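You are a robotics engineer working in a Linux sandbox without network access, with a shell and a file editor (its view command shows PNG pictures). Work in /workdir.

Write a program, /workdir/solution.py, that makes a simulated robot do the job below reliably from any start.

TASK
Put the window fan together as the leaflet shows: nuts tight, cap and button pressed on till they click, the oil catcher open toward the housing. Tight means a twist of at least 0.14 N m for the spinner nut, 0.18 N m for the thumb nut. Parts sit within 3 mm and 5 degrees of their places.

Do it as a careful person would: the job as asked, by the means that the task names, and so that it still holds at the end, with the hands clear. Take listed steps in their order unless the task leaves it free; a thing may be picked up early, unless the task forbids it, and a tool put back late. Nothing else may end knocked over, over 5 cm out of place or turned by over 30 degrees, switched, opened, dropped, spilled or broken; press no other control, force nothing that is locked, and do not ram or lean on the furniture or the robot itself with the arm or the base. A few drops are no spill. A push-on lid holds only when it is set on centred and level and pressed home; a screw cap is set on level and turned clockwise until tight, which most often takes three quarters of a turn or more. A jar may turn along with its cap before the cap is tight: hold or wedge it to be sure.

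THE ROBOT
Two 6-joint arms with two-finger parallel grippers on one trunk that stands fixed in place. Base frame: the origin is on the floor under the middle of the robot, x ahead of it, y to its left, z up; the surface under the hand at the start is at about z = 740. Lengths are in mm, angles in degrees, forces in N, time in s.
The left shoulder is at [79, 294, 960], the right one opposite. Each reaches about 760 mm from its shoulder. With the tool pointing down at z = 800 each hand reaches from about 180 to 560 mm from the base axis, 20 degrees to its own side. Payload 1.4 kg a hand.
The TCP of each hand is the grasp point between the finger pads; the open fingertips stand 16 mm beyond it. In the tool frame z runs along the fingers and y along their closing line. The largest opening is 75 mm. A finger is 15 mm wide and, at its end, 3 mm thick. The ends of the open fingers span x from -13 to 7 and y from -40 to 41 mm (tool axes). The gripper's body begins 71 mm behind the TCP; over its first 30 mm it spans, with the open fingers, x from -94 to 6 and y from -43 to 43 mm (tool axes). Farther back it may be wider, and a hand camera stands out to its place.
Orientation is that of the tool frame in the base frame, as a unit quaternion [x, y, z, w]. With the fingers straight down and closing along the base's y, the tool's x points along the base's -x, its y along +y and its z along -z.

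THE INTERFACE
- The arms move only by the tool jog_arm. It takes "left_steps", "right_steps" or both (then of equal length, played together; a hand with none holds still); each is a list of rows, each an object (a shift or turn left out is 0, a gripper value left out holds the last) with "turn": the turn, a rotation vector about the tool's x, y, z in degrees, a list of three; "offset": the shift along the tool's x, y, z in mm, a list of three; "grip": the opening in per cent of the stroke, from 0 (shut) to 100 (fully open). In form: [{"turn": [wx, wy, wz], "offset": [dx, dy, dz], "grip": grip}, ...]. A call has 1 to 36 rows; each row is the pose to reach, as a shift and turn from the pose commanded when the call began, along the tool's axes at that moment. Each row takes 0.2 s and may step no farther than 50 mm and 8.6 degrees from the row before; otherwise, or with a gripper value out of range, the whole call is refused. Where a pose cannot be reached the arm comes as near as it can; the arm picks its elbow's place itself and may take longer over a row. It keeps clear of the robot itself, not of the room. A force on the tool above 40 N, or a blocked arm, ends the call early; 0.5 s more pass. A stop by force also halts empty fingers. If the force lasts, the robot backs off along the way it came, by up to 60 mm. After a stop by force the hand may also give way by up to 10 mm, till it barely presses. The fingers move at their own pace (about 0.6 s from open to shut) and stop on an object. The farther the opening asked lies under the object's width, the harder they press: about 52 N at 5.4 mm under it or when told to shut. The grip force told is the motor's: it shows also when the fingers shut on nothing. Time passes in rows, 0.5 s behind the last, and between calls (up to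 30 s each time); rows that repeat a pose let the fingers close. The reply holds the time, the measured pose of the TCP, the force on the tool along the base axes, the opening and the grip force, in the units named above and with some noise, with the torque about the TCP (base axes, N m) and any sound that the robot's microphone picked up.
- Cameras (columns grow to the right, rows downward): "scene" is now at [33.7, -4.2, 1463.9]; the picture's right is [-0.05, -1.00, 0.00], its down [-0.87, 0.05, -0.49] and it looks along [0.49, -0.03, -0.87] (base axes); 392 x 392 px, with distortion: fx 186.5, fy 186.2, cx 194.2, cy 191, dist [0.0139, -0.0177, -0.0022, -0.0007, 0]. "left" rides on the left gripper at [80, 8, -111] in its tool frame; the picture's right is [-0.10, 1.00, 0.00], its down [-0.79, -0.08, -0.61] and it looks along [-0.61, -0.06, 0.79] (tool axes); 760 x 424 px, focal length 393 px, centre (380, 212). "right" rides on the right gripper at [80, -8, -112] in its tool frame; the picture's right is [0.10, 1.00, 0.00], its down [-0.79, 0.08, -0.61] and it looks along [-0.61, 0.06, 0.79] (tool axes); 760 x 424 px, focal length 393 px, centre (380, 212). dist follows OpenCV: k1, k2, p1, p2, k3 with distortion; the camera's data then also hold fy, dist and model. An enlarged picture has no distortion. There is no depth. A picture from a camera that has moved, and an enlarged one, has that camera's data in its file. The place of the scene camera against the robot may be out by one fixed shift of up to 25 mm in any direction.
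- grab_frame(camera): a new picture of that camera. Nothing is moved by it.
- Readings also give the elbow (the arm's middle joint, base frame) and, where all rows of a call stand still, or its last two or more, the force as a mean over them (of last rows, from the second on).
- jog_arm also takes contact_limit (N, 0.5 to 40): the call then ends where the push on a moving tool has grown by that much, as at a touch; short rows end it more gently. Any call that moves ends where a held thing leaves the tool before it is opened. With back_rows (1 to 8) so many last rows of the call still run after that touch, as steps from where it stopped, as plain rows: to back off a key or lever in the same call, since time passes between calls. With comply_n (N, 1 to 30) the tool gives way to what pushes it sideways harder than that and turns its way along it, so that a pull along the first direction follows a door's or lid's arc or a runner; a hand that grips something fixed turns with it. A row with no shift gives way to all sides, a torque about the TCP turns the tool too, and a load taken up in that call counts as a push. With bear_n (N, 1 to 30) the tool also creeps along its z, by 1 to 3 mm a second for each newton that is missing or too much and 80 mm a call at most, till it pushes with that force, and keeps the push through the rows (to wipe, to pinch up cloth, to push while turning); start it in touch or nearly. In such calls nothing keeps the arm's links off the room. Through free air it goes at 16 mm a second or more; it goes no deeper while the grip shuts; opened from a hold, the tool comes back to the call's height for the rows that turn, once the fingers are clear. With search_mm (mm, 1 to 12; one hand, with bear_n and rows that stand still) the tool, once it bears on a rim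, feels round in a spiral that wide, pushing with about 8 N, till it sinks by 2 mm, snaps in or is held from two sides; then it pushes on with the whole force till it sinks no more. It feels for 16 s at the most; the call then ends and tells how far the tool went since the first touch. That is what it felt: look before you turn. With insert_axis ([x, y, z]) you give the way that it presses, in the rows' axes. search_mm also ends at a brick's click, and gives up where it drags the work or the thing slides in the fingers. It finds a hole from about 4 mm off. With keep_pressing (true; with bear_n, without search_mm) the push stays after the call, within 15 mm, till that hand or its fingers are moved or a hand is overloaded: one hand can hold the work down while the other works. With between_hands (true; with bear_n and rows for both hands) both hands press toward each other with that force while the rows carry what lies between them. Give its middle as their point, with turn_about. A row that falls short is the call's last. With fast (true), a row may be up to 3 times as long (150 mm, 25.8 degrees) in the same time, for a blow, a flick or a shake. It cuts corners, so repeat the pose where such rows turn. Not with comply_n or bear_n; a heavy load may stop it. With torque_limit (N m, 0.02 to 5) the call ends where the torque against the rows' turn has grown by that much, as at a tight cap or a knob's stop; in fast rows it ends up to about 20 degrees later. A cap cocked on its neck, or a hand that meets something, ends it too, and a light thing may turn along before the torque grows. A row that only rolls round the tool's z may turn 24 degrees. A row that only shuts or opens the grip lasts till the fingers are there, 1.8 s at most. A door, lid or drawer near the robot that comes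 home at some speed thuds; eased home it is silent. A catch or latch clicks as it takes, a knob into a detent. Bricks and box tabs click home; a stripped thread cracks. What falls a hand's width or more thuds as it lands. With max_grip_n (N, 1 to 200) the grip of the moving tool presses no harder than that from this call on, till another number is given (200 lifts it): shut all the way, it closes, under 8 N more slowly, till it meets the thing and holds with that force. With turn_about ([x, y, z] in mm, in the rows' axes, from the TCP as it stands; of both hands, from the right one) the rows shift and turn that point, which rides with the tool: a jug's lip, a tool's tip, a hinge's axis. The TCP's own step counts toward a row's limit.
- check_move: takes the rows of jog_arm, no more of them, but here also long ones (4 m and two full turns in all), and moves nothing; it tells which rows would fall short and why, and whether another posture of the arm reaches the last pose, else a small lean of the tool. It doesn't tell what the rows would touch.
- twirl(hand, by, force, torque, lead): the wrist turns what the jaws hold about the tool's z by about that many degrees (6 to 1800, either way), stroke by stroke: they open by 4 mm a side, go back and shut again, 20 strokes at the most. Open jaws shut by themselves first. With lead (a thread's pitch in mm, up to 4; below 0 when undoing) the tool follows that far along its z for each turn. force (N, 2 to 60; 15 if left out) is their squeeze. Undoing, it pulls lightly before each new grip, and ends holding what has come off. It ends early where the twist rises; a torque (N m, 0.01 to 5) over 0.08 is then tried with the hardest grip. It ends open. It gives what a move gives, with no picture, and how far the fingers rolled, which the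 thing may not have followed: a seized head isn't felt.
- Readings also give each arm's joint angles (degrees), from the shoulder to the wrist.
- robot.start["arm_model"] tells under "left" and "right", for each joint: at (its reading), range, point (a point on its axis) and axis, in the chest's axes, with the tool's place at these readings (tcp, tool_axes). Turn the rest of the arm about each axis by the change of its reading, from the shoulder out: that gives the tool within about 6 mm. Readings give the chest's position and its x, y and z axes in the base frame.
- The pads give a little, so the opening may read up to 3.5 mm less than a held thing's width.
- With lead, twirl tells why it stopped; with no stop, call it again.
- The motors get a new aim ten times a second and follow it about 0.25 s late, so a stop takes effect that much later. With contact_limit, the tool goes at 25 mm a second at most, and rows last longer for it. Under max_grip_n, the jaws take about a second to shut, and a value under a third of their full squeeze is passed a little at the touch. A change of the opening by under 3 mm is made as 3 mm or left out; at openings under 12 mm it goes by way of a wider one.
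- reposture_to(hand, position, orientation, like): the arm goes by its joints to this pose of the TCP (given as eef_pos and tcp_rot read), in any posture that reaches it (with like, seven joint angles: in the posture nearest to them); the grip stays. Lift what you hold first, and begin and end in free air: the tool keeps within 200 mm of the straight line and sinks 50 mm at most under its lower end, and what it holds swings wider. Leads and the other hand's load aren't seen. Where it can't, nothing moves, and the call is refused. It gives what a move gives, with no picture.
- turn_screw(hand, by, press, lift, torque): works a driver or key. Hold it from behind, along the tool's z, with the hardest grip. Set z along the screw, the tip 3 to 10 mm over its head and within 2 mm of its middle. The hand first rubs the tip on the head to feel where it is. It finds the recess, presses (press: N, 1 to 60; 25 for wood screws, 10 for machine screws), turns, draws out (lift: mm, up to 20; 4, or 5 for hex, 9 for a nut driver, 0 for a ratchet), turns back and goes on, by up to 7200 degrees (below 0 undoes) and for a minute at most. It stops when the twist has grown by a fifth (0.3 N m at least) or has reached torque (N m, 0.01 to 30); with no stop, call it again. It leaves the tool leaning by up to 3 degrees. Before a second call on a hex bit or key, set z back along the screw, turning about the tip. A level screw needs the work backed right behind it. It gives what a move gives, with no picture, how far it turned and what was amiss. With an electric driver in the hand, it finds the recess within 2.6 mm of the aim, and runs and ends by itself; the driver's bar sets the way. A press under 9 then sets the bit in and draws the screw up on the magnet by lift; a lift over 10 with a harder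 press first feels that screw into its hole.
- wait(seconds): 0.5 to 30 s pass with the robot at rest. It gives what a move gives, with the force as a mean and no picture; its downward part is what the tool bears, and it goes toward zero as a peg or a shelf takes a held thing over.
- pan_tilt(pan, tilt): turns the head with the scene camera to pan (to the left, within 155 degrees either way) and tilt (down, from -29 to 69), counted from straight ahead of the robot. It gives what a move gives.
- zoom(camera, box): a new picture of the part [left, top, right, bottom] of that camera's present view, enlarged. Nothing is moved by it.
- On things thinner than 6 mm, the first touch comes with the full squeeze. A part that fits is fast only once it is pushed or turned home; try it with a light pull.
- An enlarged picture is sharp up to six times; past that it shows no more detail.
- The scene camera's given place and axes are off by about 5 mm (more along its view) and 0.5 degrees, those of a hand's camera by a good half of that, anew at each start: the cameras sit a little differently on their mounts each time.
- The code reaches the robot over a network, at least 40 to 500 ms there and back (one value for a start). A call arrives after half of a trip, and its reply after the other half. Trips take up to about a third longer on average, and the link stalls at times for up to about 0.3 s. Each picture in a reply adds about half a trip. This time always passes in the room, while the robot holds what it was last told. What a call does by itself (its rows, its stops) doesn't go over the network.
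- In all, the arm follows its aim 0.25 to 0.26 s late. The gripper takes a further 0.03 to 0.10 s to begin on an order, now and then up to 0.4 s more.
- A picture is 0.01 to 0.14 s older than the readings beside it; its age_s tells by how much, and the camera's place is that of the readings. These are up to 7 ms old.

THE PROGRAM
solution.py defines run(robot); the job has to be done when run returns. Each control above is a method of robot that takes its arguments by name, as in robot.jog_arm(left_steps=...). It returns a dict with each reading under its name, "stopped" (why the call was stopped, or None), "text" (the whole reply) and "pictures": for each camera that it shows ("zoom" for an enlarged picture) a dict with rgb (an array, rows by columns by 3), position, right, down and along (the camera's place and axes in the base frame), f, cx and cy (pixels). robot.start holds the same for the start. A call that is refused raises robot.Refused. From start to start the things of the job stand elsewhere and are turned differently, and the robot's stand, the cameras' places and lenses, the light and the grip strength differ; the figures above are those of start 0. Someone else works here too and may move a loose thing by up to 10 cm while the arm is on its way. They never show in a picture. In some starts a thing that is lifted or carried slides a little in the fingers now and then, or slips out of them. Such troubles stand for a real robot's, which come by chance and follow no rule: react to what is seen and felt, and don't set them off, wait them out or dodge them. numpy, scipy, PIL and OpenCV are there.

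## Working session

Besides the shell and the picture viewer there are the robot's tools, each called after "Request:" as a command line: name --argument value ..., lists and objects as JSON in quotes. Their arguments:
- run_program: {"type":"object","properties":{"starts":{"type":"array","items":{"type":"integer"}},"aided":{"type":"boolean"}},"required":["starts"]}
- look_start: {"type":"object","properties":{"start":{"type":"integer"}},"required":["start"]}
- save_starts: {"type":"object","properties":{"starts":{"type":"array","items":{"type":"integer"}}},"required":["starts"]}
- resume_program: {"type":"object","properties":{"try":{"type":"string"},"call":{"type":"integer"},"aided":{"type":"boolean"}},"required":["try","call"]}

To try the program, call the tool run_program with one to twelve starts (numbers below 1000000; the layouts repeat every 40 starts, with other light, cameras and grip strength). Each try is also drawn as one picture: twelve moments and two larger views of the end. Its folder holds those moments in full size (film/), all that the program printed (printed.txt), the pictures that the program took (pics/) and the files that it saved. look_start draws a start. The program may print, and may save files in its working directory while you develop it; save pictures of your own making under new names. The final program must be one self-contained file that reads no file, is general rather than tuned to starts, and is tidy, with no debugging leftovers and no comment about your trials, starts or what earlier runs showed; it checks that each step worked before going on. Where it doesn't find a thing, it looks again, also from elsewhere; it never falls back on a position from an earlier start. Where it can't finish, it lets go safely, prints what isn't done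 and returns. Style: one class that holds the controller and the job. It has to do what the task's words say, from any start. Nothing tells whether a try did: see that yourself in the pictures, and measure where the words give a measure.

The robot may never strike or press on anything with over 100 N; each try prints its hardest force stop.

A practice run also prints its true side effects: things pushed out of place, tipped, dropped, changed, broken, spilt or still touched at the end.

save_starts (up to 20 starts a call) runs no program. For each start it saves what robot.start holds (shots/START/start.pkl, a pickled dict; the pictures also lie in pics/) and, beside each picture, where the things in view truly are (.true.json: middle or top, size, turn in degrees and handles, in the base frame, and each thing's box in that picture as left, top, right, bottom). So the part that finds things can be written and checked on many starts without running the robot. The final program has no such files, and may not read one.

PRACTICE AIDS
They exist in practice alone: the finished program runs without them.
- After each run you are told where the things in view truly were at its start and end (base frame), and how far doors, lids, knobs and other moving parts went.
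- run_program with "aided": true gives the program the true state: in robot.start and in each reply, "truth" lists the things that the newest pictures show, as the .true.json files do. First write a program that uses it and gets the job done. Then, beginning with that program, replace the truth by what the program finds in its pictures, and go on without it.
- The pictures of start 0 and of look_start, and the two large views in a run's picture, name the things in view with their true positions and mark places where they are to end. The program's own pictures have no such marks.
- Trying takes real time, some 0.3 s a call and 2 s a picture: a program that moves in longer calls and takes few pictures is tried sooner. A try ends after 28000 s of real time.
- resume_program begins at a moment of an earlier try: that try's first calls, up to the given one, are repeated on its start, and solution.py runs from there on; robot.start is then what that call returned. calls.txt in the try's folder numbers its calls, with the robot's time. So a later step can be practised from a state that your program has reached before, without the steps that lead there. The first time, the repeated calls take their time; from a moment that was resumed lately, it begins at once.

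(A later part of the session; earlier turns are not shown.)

```bash
cd /workdir && ls && wc -l src/*.py dev/*.py
```

```text
__pycache__
dev
old
pics
runs
shots
solution.py
src
start0
tmp
tools
   183 src/a_geo.py
   156 src/b_shape.py
   172 src/c_things.py
   224 src/d_vision.py
   197 src/e_arm.py
   267 src/f_look.py
    91 src/g_plan.py
   283 src/h_work.py
    90 src/i_job.py
    30 dev/base0.py
    19 dev/base1.py
    52 dev/dbg.py
    39 dev/e1.py
    24 dev/e2.py
    37 dev/e3.py
    28 dev/e4.py
    19 dev/e5.py
    15 dev/e6.py
    11 dev/lib.py
     5 dev/main.py
    39 dev/t1.py
    38 dev/t2.py
    33 dev/t3.py
    92 dev/vis0.py
  2144 total
```

```bash
cd /workdir && cat src/a_geo.py src/b_shape.py src/c_things.py
```

```text
"""Puts the window fan together as its leaflet shows."""
import contextlib
import functools
import itertools
import re
from types import SimpleNamespace as Record

import cv2
import numpy as np
from scipy.optimize import least_squares
from scipy.spatial import ConvexHull
from scipy.spatial.transform import Rotation

# ---------------------------------------------------------------- poses (4 x 4, mm and degrees)

UP = np.array([0.0, 0.0, 1.0])


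def unit(v):
    v = np.asarray(v, float)
    return v / np.maximum(np.linalg.norm(v, axis=-1, keepdims=True), 1e-9)


def pose(position=(0, 0, 0), axes=None):
    T = np.eye(4)
    T[:3, 3] = position
    if axes is not None:
        T[:3, :3] = axes
    return T


def shift(x=0.0, y=0.0, z=0.0):
    return pose((x, y, z))


def turn(x=0.0, y=0.0, z=0.0):
    return pose(axes=cv2.Rodrigues(np.radians(np.array([x, y, z], float)))[0])


def inverse(T):
    return pose(-T[:3, :3].T @ T[:3, 3], T[:3, :3].T)


def carry(T, points):
    return np.asarray(points, float) @ T[:3, :3].T + T[:3, 3]


def from_six(v):
    """The pose of a shift and a rotation vector."""
    return pose(v[:3], turn(*v[3:])[:3, :3])


def to_six(T):
    return np.r_[T[:3, 3], Rotation.from_matrix(T[:3, :3]).as_rotvec(degrees=True)]


def heading(v):
    return np.degrees(np.arctan2(v[1], v[0]))


def angle(a, b):
    return np.degrees(np.arccos(np.clip(unit(a) @ unit(b), -1, 1)))


def wrap(a, period=360.0):
    return (a + period / 2) % period - period / 2


def swing(a, b):
    """The shortest turn that takes direction a to direction b."""
    axis = np.cross(a, b)
    if np.linalg.norm(axis) < 1e-9:
        axis = np.cross(a, (0.6, 0.8, 0.01))
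    return turn(*unit(axis) * angle(a, b))


def about(point, T):
    """The turn T, made about a point."""
    return pose(point) @ T @ pose(-np.asarray(point, float))


def between(A, B, part):
    return A @ from_six(to_six(inverse(A) @ B) * part)


def tool_down(yaw=0.0, tilt=0.0):
    """The tool pointing down, the backs of its fingers toward `yaw`, their tips swung that way by `tilt`."""
    return turn(z=yaw) @ turn(y=180 - tilt)


def grid(*axes):
    return np.array(list(itertools.product(*axes)), float)


def shifts(offsets):
    T = np.tile(np.eye(4), (len(offsets), 1, 1))
    T[:, :3, 3] = offsets
    return T


# ---------------------------------------------------------------- the arms' geometry

SIDE = {"left": 1.0, "right": -1.0}
JOINT_LOW = np.array([-140.0, -88.0, 14.0, -88.0, -88.0, -118.0])
JOINT_HIGH = np.array([140.0, 118.0, 175.0, 88.0, 88.0, 118.0])
UPPER_ARM, FOREARM, FOREARM_CRANK, WRIST_LINK = 264.0, 245.0, 60.0, 73.9
TCP_FROM_WRIST = np.array([44.0, 0.0, 166.3])
JOINT_AXES = (2, 1, 1, 1, 0, 2)
LINKS = ((20.0, 0, 0), (0, 0, UPPER_ARM), (-FOREARM_CRANK, 0, FOREARM), (0, 0, WRIST_LINK), (0, 0, 0), TCP_FROM_WRIST)
LINK_WEIGHTS = ((1, 12.2, (0, 0, 130)), (2, 8.3, (-54, 0, 120)), (3, 4.5, (0, 0, 55)), (4, 3.4, (0, 0, 10)),
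                (5, 5.9, (0, 0, 75)))
JOINT_GIVE = np.array([0.05, 0.05, 0.04, 0.33, 0.3, 0.3])  # degrees per N m, not seen by the readings
SERVO_GIVE = np.degrees(1 / np.array([80.0, 80.0, 80.0, 10.0, 10.0, 10.0]))  # degrees per N m, reading against command
FRICTION_LAG = np.array([0.2, 0.6, 0.4, 0.45, 0.3, 0.3])
BACKLASH = np.array([0.18, 0.04, 0.0, 0.0, 0.08, 0.06])
CAMERA_MOUNT = {"left": (80.043, 7.837, -111.769, -28.408, -31.356, 91.723),
                "right": (79.978, -7.769, -111.949, -30.552, -27.691, 81.102)}
# An arm's errors: the zero of each joint, the pose of its base, the pose of its camera.
ERROR_SPREAD = np.array([0.5, 0.6, 0.6, 3.0, 1.5, 3.0, 15, 15, 15, 0.5, 0.5, 0.1, 2.5, 2.5, 2.5, 0.3, 0.3, 0.3])
USUAL_ERRORS = np.r_[np.zeros(10), -1.0, np.zeros(7)]


def arm_base(hand):
    return np.array([60.0, 300.0 * SIDE[hand], 960.0])


def arm_frames(hand, joints):
    """The frames of the six joints and, last, of the tool."""
    T, frames = pose(arm_base(hand)), []
    for value, axis, link in zip(joints, JOINT_AXES, LINKS):
        T = T @ turn(*np.eye(3)[axis] * value)
        frames.append(T)
        T = T @ pose(link)
    return frames + [T]


def arm_joints(hand, T):
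    """The joint angles for tool poses (... x 4 x 4), and the degrees left to the nearest limit."""
    R = T[..., :3, :3]
    wrist = T[..., :3, 3] - R @ TCP_FROM_WRIST - arm_base(hand)
    pan = np.arctan2(wrist[..., 1], wrist[..., 0])
    out = np.cos(pan)[..., None] * R[..., 0, :] + np.sin(pan)[..., None] * R[..., 1, :]
    across = np.cos(pan)[..., None] * R[..., 1, :] - np.sin(pan)[..., None] * R[..., 0, :]
    pitch = np.arctan2(out[..., 2], R[..., 2, 2]) % (2 * np.pi)
    yaw = -np.arcsin(np.clip(across[..., 2], -1, 1))
    roll = np.arctan2(across[..., 0], across[..., 1])
    reach = np.hypot(wrist[..., 0], wrist[..., 1]) - LINKS[0][0] - WRIST_LINK * np.sin(pitch)
    rise = wrist[..., 2] - WRIST_LINK * np.cos(pitch)
    fore = np.hypot(FOREARM, FOREARM_CRANK)
    cosine = (reach ** 2 + rise ** 2 - UPPER_ARM ** 2 - fore ** 2) / (2 * UPPER_ARM * fore)
    bend = np.arccos(np.clip(cosine, -1, 1))
    shoulder = np.arctan2(reach, rise) - np.arctan2(fore * np.sin(bend), UPPER_ARM + fore * np.cos(bend))
    elbow = bend + np.arctan2(FOREARM_CRANK, FOREARM)
    joints = np.degrees(np.stack([pan, shoulder, elbow, pitch - shoulder - elbow, yaw, roll], -1))
    spare = np.minimum(joints - JOINT_LOW, JOINT_HIGH - joints).min(-1)
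    return joints, spare - 100 * np.maximum(cosine - 1, 0)


def jacobian(frames, point):
    """Turns a force (N) at a point and a torque (N m) into the joints' torques."""
    axes = np.array([T[:3, axis] for T, axis in zip(frames, JOINT_AXES)])
    return np.c_[np.cross(axes, point - np.array(frames[:6])[:, :3, 3]) / 1000, axes]


def sag(hand, joints):
    """How far the arm's weight bends its joints beyond their readings."""
    frames = arm_frames(hand, joints)
    return JOINT_GIVE * sum(-weight * jacobian(frames, carry(frames[link], middle))[:, 2] * (np.arange(6) <= link)
                            for link, weight, middle in LINK_WEIGHTS)


def base_error(hand, errors):
    return about(arm_base(hand), from_six(errors[6:12]))


def true_tool(hand, bent_joints, errors):
    return base_error(hand, errors) @ arm_frames(hand, bent_joints + errors[:6])[-1]


def true_mount(hand, errors):
    return from_six(CAMERA_MOUNT[hand]) @ from_six(errors[12:18])


# ---------------------------------------------------------------- shapes


def hull(points, grow=0.0):
    """The half-spaces of the convex hull of some points."""
    planes = np.unique(ConvexHull(np.asarray(points, float)).equations.round(4), axis=0)
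    planes[:, 3] -= grow
    return planes


def circle(radius, z, count=24):
    a = np.arange(count) * 2 * np.pi / count
    return np.c_[radius * np.cos(a), radius * np.sin(a), np.full(count, float(z))]


def corners(low, high):
    return grid(*zip(low, high))


def samples(a, b, spacing):
    count = max(1, int(np.linalg.norm(np.subtract(b, a)) / spacing + 0.37))
    return np.add(a, np.outer((np.arange(count) + 0.5) / count, np.subtract(b, a)))


def new_shape(spacing=4.0):
    """A rigid thing: samples of its edges, and the convex solids that it is made of.

    A row of `edges` holds a point, its tangent, the normals of its two faces, its rounding and its weight.
    A row of `limbs` holds a point on an axis along z, and the radius and the normal's slope there.
    """
    return Record(spacing=spacing, edges=np.zeros((0, 14)), limbs=np.zeros((0, 5)), solids=[])


def add_solid(shape, points, hollow=None, shrink=0.4):
    """A convex body, perhaps with a convex hollow. It is kept a little small, not to hide its own edges."""
    points = np.asarray(points, float)
    middle = (points.min(0) + points.max(0)) / 2
    shape.solids.append(Record(points=points, planes=hull(points, -shrink), middle=middle,
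                               hollow=None if hollow is None else hull(hollow, shrink),
                               radius=np.linalg.norm(points - middle, axis=1).max()))
    return shape


def add_edge(shape, points, tangent, one, other, rounding, weight):
    tangent, one, other = (np.broadcast_to(v, points.shape) for v in (tangent, one, other))
    core = points - rounding * (one + other) / (1 + (one * other).sum(1, keepdims=True))
    shape.edges = np.r_[shape.edges, np.c_[core, tangent, one, other, np.tile((rounding, weight), (len(points), 1))]]


def add_line(shape, a, b, one=UP, other=UP, rounding=0.0, weight=1.0):
    add_edge(shape, samples(a, b, shape.spacing), unit(np.subtract(b, a)), one, other, rounding, weight)


def add_box(shape, low, high, rounding=0.0, recess=None, foot=1.0):
    """A box; `recess` is the low and high corner of a hollow in its top, `foot` the weight of its lowest edges."""
    bounds, axes = np.array([low, high], float), np.eye(3)
    for along, i, j in itertools.product(range(3), (0, 1), (0, 1)):
        u, v = (along + 1) % 3, (along + 2) % 3
        ends = bounds + np.outer((rounding, -rounding), axes[along])
        ends[:, u], ends[:, v] = bounds[i, u], bounds[j, v]
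        add_line(shape, *ends, axes[u] * (2 * i - 1), axes[v] * (2 * j - 1), rounding, foot if ends[1, 2] == low[2] else 1.0)
    for along, i in itertools.product((0, 1), (0, 1)) if recess else ():
        ends = np.array(recess, float)
        ends[:, 1 - along], ends[:, 2] = ends[i, 1 - along], high[2]
        add_line(shape, *ends, UP, axes[1 - along] * (1 - 2 * i))
    return add_solid(shape, corners(low, high), recess and corners(*recess), 0.3 + 0.3 * rounding)


def add_lathe(shape, profile, at=(0.0, 0.0), bore=None, solid=True):
    """A round body. The profile runs from its foot outward, up and inward: (radius, z[, rounding[, weight]])."""
    at = np.r_[at, 0.0]
    rows = np.array([tuple(p) + (0.0, 1.0)[len(p) - 2:] for p in profile])
    runs = unit(np.diff(rows[:, :2], axis=0))
    normals = np.c_[runs[:, 1], -runs[:, 0]]
    for (radius, z, rounding, weight), one, other in zip(rows[1:-1], normals, normals[1:]):
        out = circle(1.0, 0.0, max(12, int(2 * np.pi * radius / shape.spacing)))
        add_edge(shape, at + radius * out + z * UP, np.cross(UP, out), one[0] * out + one[1] * UP,
                 other[0] * out + other[1] * UP, rounding, weight)
    for a, b, run, normal in zip(rows, rows[1:], runs, normals):
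        if normal[0] > 0.5:
            for radius, z in samples(a[:2] + a[2] * run, b[:2] - b[2] * run, shape.spacing):
                shape.limbs = np.r_[shape.limbs, [[at[0], at[1], z, radius, normal[1] / normal[0]]]]
    if solid:
        body = np.concatenate([at + circle(r - 0.3 * k, z, 32) for r, z, k, _ in rows])
        hollow = bore and at + np.r_[circle(bore * 1.005, -50, 32), circle(bore * 1.005, 200, 32)]
        add_solid(shape, body, hollow, 0.3 + 0.2 * rows[:, 2].max())
    return shape


def ray_span(planes, eye, rays):
    """From where to where, in parts of their length, rays run inside some half-spaces."""
    slope = rays @ planes[:, :3].T
    t = -(planes[:, :3] @ eye + planes[:, 3]) / np.where(np.abs(slope) < 1e-9, 1e-9, slope)
    return np.where(slope <= -1e-9, t, 0).max(1).clip(0, 1), np.where(slope > -1e-9, t, 1).min(1).clip(0, 1)


def hidden(shape, eye, points):
    """Which points the shape hides from the eye."""
    rays = points - eye
    ways, found = unit(rays), np.zeros(len(points), bool)
    for solid in shape.solids:
        sight = solid.middle - eye
        near = ~found & (sight @ sight - (ways @ sight) ** 2 < solid.radius ** 2)
        if near.any():
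            first, last = ray_span(solid.planes, eye, rays[near])
            hit = first < last
            if solid.hollow is not None:
                a, b = ray_span(solid.hollow, eye, rays[near])
                hit &= (a > first) | (b < last)
            found[near] = hit
    return found


def outline(shape, eye):
    """What shows from the eye: points, their tangents and their weights."""
    core, tangent, one, other = (shape.edges[:, k:k + 3] for k in (0, 3, 6, 9))
    rounding, weight = shape.edges[:, 12], shape.edges[:, 13]
    middle, sight = unit(one + other), eye - core
    facing = ((sight * one).sum(1) > rounding).astype(int) + ((sight * other).sum(1) > rounding)
    out = unit(np.cross(tangent, sight))
    out *= np.sign((out * middle).sum(1, keepdims=True))
    found = [(core + rounding[:, None] * np.where((facing == 1)[:, None], out, middle), tangent,
              weight * (facing > 0) / np.where(facing == 1, 1.0, 1.0 + 2 * rounding ** 2))]
    axis, radius, slope = shape.limbs[:, :3], shape.limbs[:, 3], shape.limbs[:, 4]
    sight = eye - axis
    cosine = (radius - slope * sight[:, 2]) / np.maximum(np.hypot(sight[:, 0], sight[:, 1]), 1e-6)
    for side in (-1, 1):
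        a = np.arctan2(sight[:, 1], sight[:, 0]) + side * np.arccos(cosine.clip(-1, 1))
        out = np.c_[np.cos(a), np.sin(a), np.zeros(len(a))]
        found.append((axis + radius[:, None] * out, unit(UP - slope[:, None] * out), np.abs(cosine) < 1))
    points, tangent, weight = (np.concatenate(column) for column in zip(*found))
    weight = weight * np.sqrt(1.0001 - (tangent * unit(points - eye)).sum(1) ** 2)
    keep = weight > 0.02
    keep[keep] = ~hidden(shape, eye, points[keep])
    return points[keep], tangent[keep], weight[keep]


def clearance(poses, balls, things, enough=15.0):
    """For each pose, about how far some balls (x, y, z, radius) that ride on it keep from the table and the things."""
    points = np.einsum("nij,bj->nbi", poses[:, :3, :3], balls[:, :3]) + poses[:, None, :3, 3]
    gaps = np.minimum(points[..., 2] - TABLE, enough + balls[:, 3])
    span = (np.linalg.norm(balls[:, :3], axis=1) + balls[:, 3]).max() + enough
    for thing in things:
        local = None
        for solid in thing.shape.solids:
            if np.linalg.norm(poses[:, :3, 3] - carry(thing.pose, solid.middle), axis=1).min(initial=1e9) > span + solid.radius:
                continue
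            local = carry(inverse(thing.pose), points) if local is None else local
            near = (np.abs(local - solid.middle) - (solid.points.max(0) - solid.middle)).max(-1) < gaps
            gap = (local[near] @ solid.planes[:, :3].T + solid.planes[:, 3]).max(-1)
            if solid.hollow is not None:
                gap = np.maximum(gap, -(local[near] @ solid.hollow[:, :3].T + solid.hollow[:, 3]).max(-1))
            gaps[near] = np.minimum(gaps[near], gap - 0.4)
    return (gaps - balls[:, 3]).min(1)


# ---------------------------------------------------------------- the gripper and the fan

TABLE, BOARD_TOP = 740.0, 750.0
BOARD_HALF = np.array([165.0, 140.0])
STUDS = ((-82.8, 82.8), (82.8, -82.8))
BUTTON_PIN = (35.0, -129.0)
BORE, HOUSING_TOP, FEET = 80.8, 60.0, 5.0
BLUE = (-0.17, -0.48, -0.53, 0.35, 0.15, 0.15)
STROKE = 75.0
PAD_POINT = np.array([0.5, 0.0, 10.0])
# A finger's edge as its camera sees it; y counts from the face of the pad.
FINGER_EDGE = np.array([(7, 21, -45), (7, 7.2, -12.1), (6.3, 2.8, 15.7), (6.3, 0, 15.7), (-4.1, 0, 15.7), (-9.8, -0.4, 8),
                        (-21.3, 0.2, -3), (-33, 0.9, -17), (-45, 1.6, -31)])


@functools.cache
def gripper_shape(opening, solid=True):
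    shape, seen_from = new_shape(2.0), unit((0.6, 0, -0.8))
    for side in (1, -1):
        edge, root, back = ((np.array(p) + (0, opening / 2, 0)) * (1, side, 1) for p in (
            FINGER_EDGE, [(7, 0, -63), (7, 27, -63), (-75, 0, -63)], [(-4.1, 2.8, 15.7), (7, 0, -12.1), (-33, 7.2, -17)]))
        for a, b in zip(edge, edge[1:]):
            add_line(shape, a, b, seen_from, seen_from, weight=3.0 if a[2] == b[2] else 1.0)
        add_solid(shape, np.r_[edge[1:8], back], shrink=-0.8)
        add_solid(shape, np.r_[edge[[0, 1, 7, 8]], back[1:], root], shrink=-0.8)
    add_solid(shape, corners((-94, -62, -240), (8, 62, -60)), shrink=-1.0)
    shape.solids = shape.solids if solid else []
    return shape


def gripper_balls(opening):
    """Balls that fill the fingers, the gripper's body, its camera and the wrist."""
    tip, heel = (5.2, 1.4, 14.5, 1.4), (-3.5, 1.4, 14.5, 1.4)
    rods = [(tip, tip), (heel, heel), (tip, heel), (tip, (3.6, 3.6, -12, 3.6)), ((3.6, 3.6, -12, 3.6), (-4, 13, -56, 12)),
            (heel, (-26, 3.6, -13, 3.6)), ((-26, 3.6, -13, 3.6), (-66, 10, -62, 10)), ((0, 1.6, 12, 1.6), (-35, 11, -58, 11))]
    finger = np.concatenate([samples(a, b, 0.8 * (a[3] + b[3])) for a, b in rods]) + (0, opening / 2, 0, 0)
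    camera = carry(shift(80, 0, -112) @ turn(y=-37.7), grid((-11, 11), (-21, -7, 7, 21), (-12, 12)))
    return np.r_[finger, finger * (1, -1, 1, 1), grid((-80, -55, -30, -5), (-33, -11, 11, 33), (-72,), (14,)),
                 grid((-91,), range(-40, 41, 10), (-58,), (5,)), grid((-44,), (0,), (-115, -160, -200, -240), (45,)),
                 grid((20, 45), (0,), (-108,), (15,)), grid((80,), (-8, 8), (-112,), (14,)), np.c_[camera, np.full(len(camera), 3)]]


def housing_shape():
    shape = add_box(new_shape(4.0), (-105, -105, 0), (105, 105, HOUSING_TOP), 1.0, foot=0.3)
    shape.solids[0].hollow = hull(np.r_[circle(BORE + 0.5, 6.3, 48), circle(BORE + 0.5, 200, 48)], 0.5)
    add_lathe(shape, [(100, HOUSING_TOP), (BORE, HOUSING_TOP, 1.0), (BORE, 6.3, 0, 0.2), (0, 6.3)], solid=False)
    add_lathe(shape, [(29.7, 5), (29.7, 19, 2.0), (0, 19)])
    add_box(shape, (13, -146.7, 0), (56.8, -100, 30), 2.0, foot=0.3)
    add_box(shape, (-70.2, -137.1, 0), (-9.7, -100, 26.8), 0.5, ((-66.9, -133.8, 3), (-13, -90, 60)), foot=0.3)
    for side in (-1, 1):
        for y, half in ((26.1, 70.4), (52.2, 48.3)):
            for end in (-half, half):
                add_line(shape, (end, side * y - 9, 6), (end, side * y + 9, 6), weight=0.3)
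    add_solid(shape, corners((-90, -90, -FEET), (90, 90, 0)))
    shape.spacing = 1.5
    add_lathe(shape, [(3.9, 19), (3.9, 81.3, 1.0), (0, 81.3)])
    add_lathe(shape, [(3, 30), (3, 40.6, 0.7), (0, 40.6)], BUTTON_PIN)
    for at in STUDS:
        add_lathe(shape, [(8, HOUSING_TOP), (8, 98, 0.5), (0, 98)], at)
        add_lathe(shape, [(2.8, 98), (2.8, 114.4, 0.7), (0, 114.4)], at)
    return shape


def guard_shape():
    shape = add_lathe(new_shape(4.0), [(0, 0), (96.2, 0, 0, 0.5), (96.2, 40), (92.2, 40), (92.2, 37)])
    for a, side in itertools.product(range(0, 360, 45), (-2, 2)):
        add_line(shape, *carry(turn(z=a), [(30, side, 40), (88, side, 40)]), weight=0.3)
    shape.spacing = 1.2
    add_lathe(shape, [(20, 40), (20, 52, 0.5), (0, 52)])
    add_lathe(shape, [(3.9, 52), (3.9, 60, 0.7), (0, 60)])
    for at in STUDS:
        add_lathe(shape, [(0, 36), (12, 36), (12, 40), (4.3, 40), (4.3, 36)], at, bore=4.3)
        out = unit(np.r_[at, 0])
        for side in (np.cross(UP, out), np.cross(out, UP)):
            for z, face in ((36, -UP), (40, UP)):
                add_line(shape, 97 * out + 7.6 * side + z * UP, 107 * out + 7.6 * side + z * UP, face, side)
        add_solid(shape, carry(turn(z=heading(out)), corners((95, -7.6, 36), (110, 7.6, 40))))
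    return shape


def round_shape(spacing, *profiles, bore=None):
    shape = new_shape(spacing)
    for profile in profiles:
        add_lathe(shape, profile, bore=bore)
    return shape


def bush(radius, height):
    return [(4.5, 2), (4.5, 1, 0, 0.3), (5.5, 0), (radius, 0), (radius, height), (5.5, height, 0, 0.5), (4.5, height - 1, 0, 0.5), (4.5, 2)]


def wheel_shape():
    shape = round_shape(1.5, bush(19.8, 30), bore=5.5)
    return add_solid(shape, np.r_[circle(70, 2), circle(70, 17)], np.r_[circle(20, -9), circle(20, 40)])


def kind(name, shape, colour, seat, width, grips, turns=36, fastening=None, engage=0.0, band=None):
    """A part of the fan.

    colour: brightness and two hues against the table's, then their spreads. seat: its pose on the housing.
    width, grips: what the fingers close on, and where. turns: in how many ways it looks the same about its axis.
    engage: how far over its seat it first meets the housing. band: of a large part, the radii by which it is known.
    """
    body = np.concatenate([solid.points for solid in shape.solids])
    radius = np.hypot(*shape.solids[0 if turns == 2 else -1].points[:, :2].T).max()
    face = np.concatenate([circle(r, 0) for r in (np.linspace(*band, 4) * 0.95 if band else np.linspace(0.4, 0.7, 4) * radius)])
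    return Record(name=name, shape=shape, colour=np.reshape(colour, (2, 3)), seat=seat, width=width, grips=np.array(grips, float),
                  turns=turns, fastening=fastening, engage=engage, band=band, body=body, pose=None, placed=False,
                  middle=UP * body[:, 2].max() / 2, radius=radius, face=face, done=False,
                  reversible=name in ("brass spacer", "red washer"))


def on_axis(*heights):
    return grid((0,), (0,), heights)


def fan_housing():
    housing = kind("housing", housing_shape(), (0.38, 0.02, 0.07, 0.1, 0.05, 0.05), np.eye(4), 0, (), turns=1, band=(83, 110))
    housing.radius = 105.0
    return housing


def fan_parts():
    """The parts in the leaflet's order."""
    ring = round_shape(3.0, [(76.4, 30), (76.4, 0), (78, 0), (80, 36)], [(79.8, 40), (79.8, 52), (76.4, 52), (76.4, 40)],
                       [(80, 36), (89, 36), (89, 38), (80, 41)], bore=76.4)
    spinner = round_shape(1.2, [(4, 5), (4, 0), (15.6, 0), (15.6, 16), (11.2, 22, 0, 0.5), (0.5, 26, 0, 0), (0, 26)])
    thumb_nut = round_shape(1.0, [(3.2, 2), (3.6, 0), (8, 0), (8, 4)],
                            [(8, 4), (13.1, 4), (13.1, 16), (4.2, 16, 0, 0.5), (3.2, 15), (3.2, 5)], bore=4.2)
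    cap = round_shape(1.2, [(3.5, 5), (3.5, 0), (17, 0), (17, 11, 0.5), (8, 12.6, 0, 0), (0, 13)])
    button = round_shape(1.0, [(3.5, 5), (3.5, 0), (12.2, 0), (12.2, 17.9), (10.06, 20), (0, 20)])
    catcher = add_box(new_shape(2.0), (-25, -25, 0), (25, 25, 26), 2.8, ((-22, -22, 3), (22, 22, 40)))
    return [
        kind("brass spacer", round_shape(1.0, bush(11, 12), bore=5.5), (-0.35, 0.24, 1.0, 0.3, 0.08, 0.22), shift(z=20.5), 22,
             on_axis(8, 10, 12), engage=61),
        kind("grease ring", ring, (-0.35, -0.01, -0.02, 0.17, 0.05, 0.05), shift(z=25), 3.5,
             grid((0,), (-78.1, 78.1), (48, 51)), engage=35, band=(78, 94)),
        kind("fan wheel", wheel_shape(), BLUE, shift(z=32.5), 40, on_axis(24, 27), engage=49, band=(8, 68)),
        kind("red washer", round_shape(1.0, bush(13, 5), bore=5.5), (-0.42, 0.86, 0.6, 0.3, 0.2, 0.2), shift(z=62.5), 26,
             on_axis(3, 5, 7, 9), engage=19),
        kind("spinner nut", spinner, (0.38, 0, -0.01, 0.14, 0.07, 0.08), shift(z=67.5), 31, on_axis(9, 11, 13), fastening=0.14, engage=14),
        kind("fan guard", guard_shape(), (0.28, 0.02, 0.07, 0.14, 0.05, 0.06), shift(z=62), 40, on_axis(48, 50), turns=2,
             engage=16, band=(25, 95)),
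        *(kind("thumb nut", thumb_nut, (-1.05, 0, -0.03, 0.3, 0.08, 0.1), shift(*at, 102), 26, on_axis(9, 11, 13), fastening=0.18,
               engage=12) for at in STUDS),
        kind("guard cap", cap, BLUE, shift(z=115), 34, on_axis(8, 10), fastening="click", engage=7),
        kind("oil catcher", catcher, (-0.2, 0.33, 1.03, 0.4, 0.1, 0.24), shift(-40, -132.4, 28) @ turn(x=-90), 50,
             grid((-11, 0, 11), (0,), (13,)), turns=4, engage=24),
        kind("speed button", button, (-0.3, -0.02, -0.04, 0.18, 0.04, 0.05), shift(*BUTTON_PIN, 31), 24.5, on_axis(9, 11, 13),
             fastening="click", engage=11),
    ]


def like(part, T, model):
    """Of the poses in which a part looks as in T, the one that is turned most like `model`."""
    twist = heading(T[:3, :3].T @ swing(model[:3, 2], T[:3, 2])[:3, :3] @ model[:3, 0])
    return T @ turn(z=twist if part.turns > 4 else twist - wrap(twist, 360 / part.turns))


def grasps_of(part):
    """Tool poses in a part's frame, by grip point, tilt, turn under which the part looks the same, and other turn."""
    yaws = np.array([turn(z=a) for a in range(0, 360, 90 if part.turns == 4 else 10)]).reshape(part.turns, -1, 4, 4)
    tilts = np.array([tool_down(0, tilt) @ pose(-PAD_POINT) for tilt in range(-180, 180, 5)])
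    return yaws @ (shifts(part.grips)[:, None] @ tilts)[:, :, None, None]


def way_off(tools):
    """The upward direction in which open fingers leave what lies between them."""
    closing = tools[..., :3, 1]
    return unit(UP - closing * closing[..., 2:])
```

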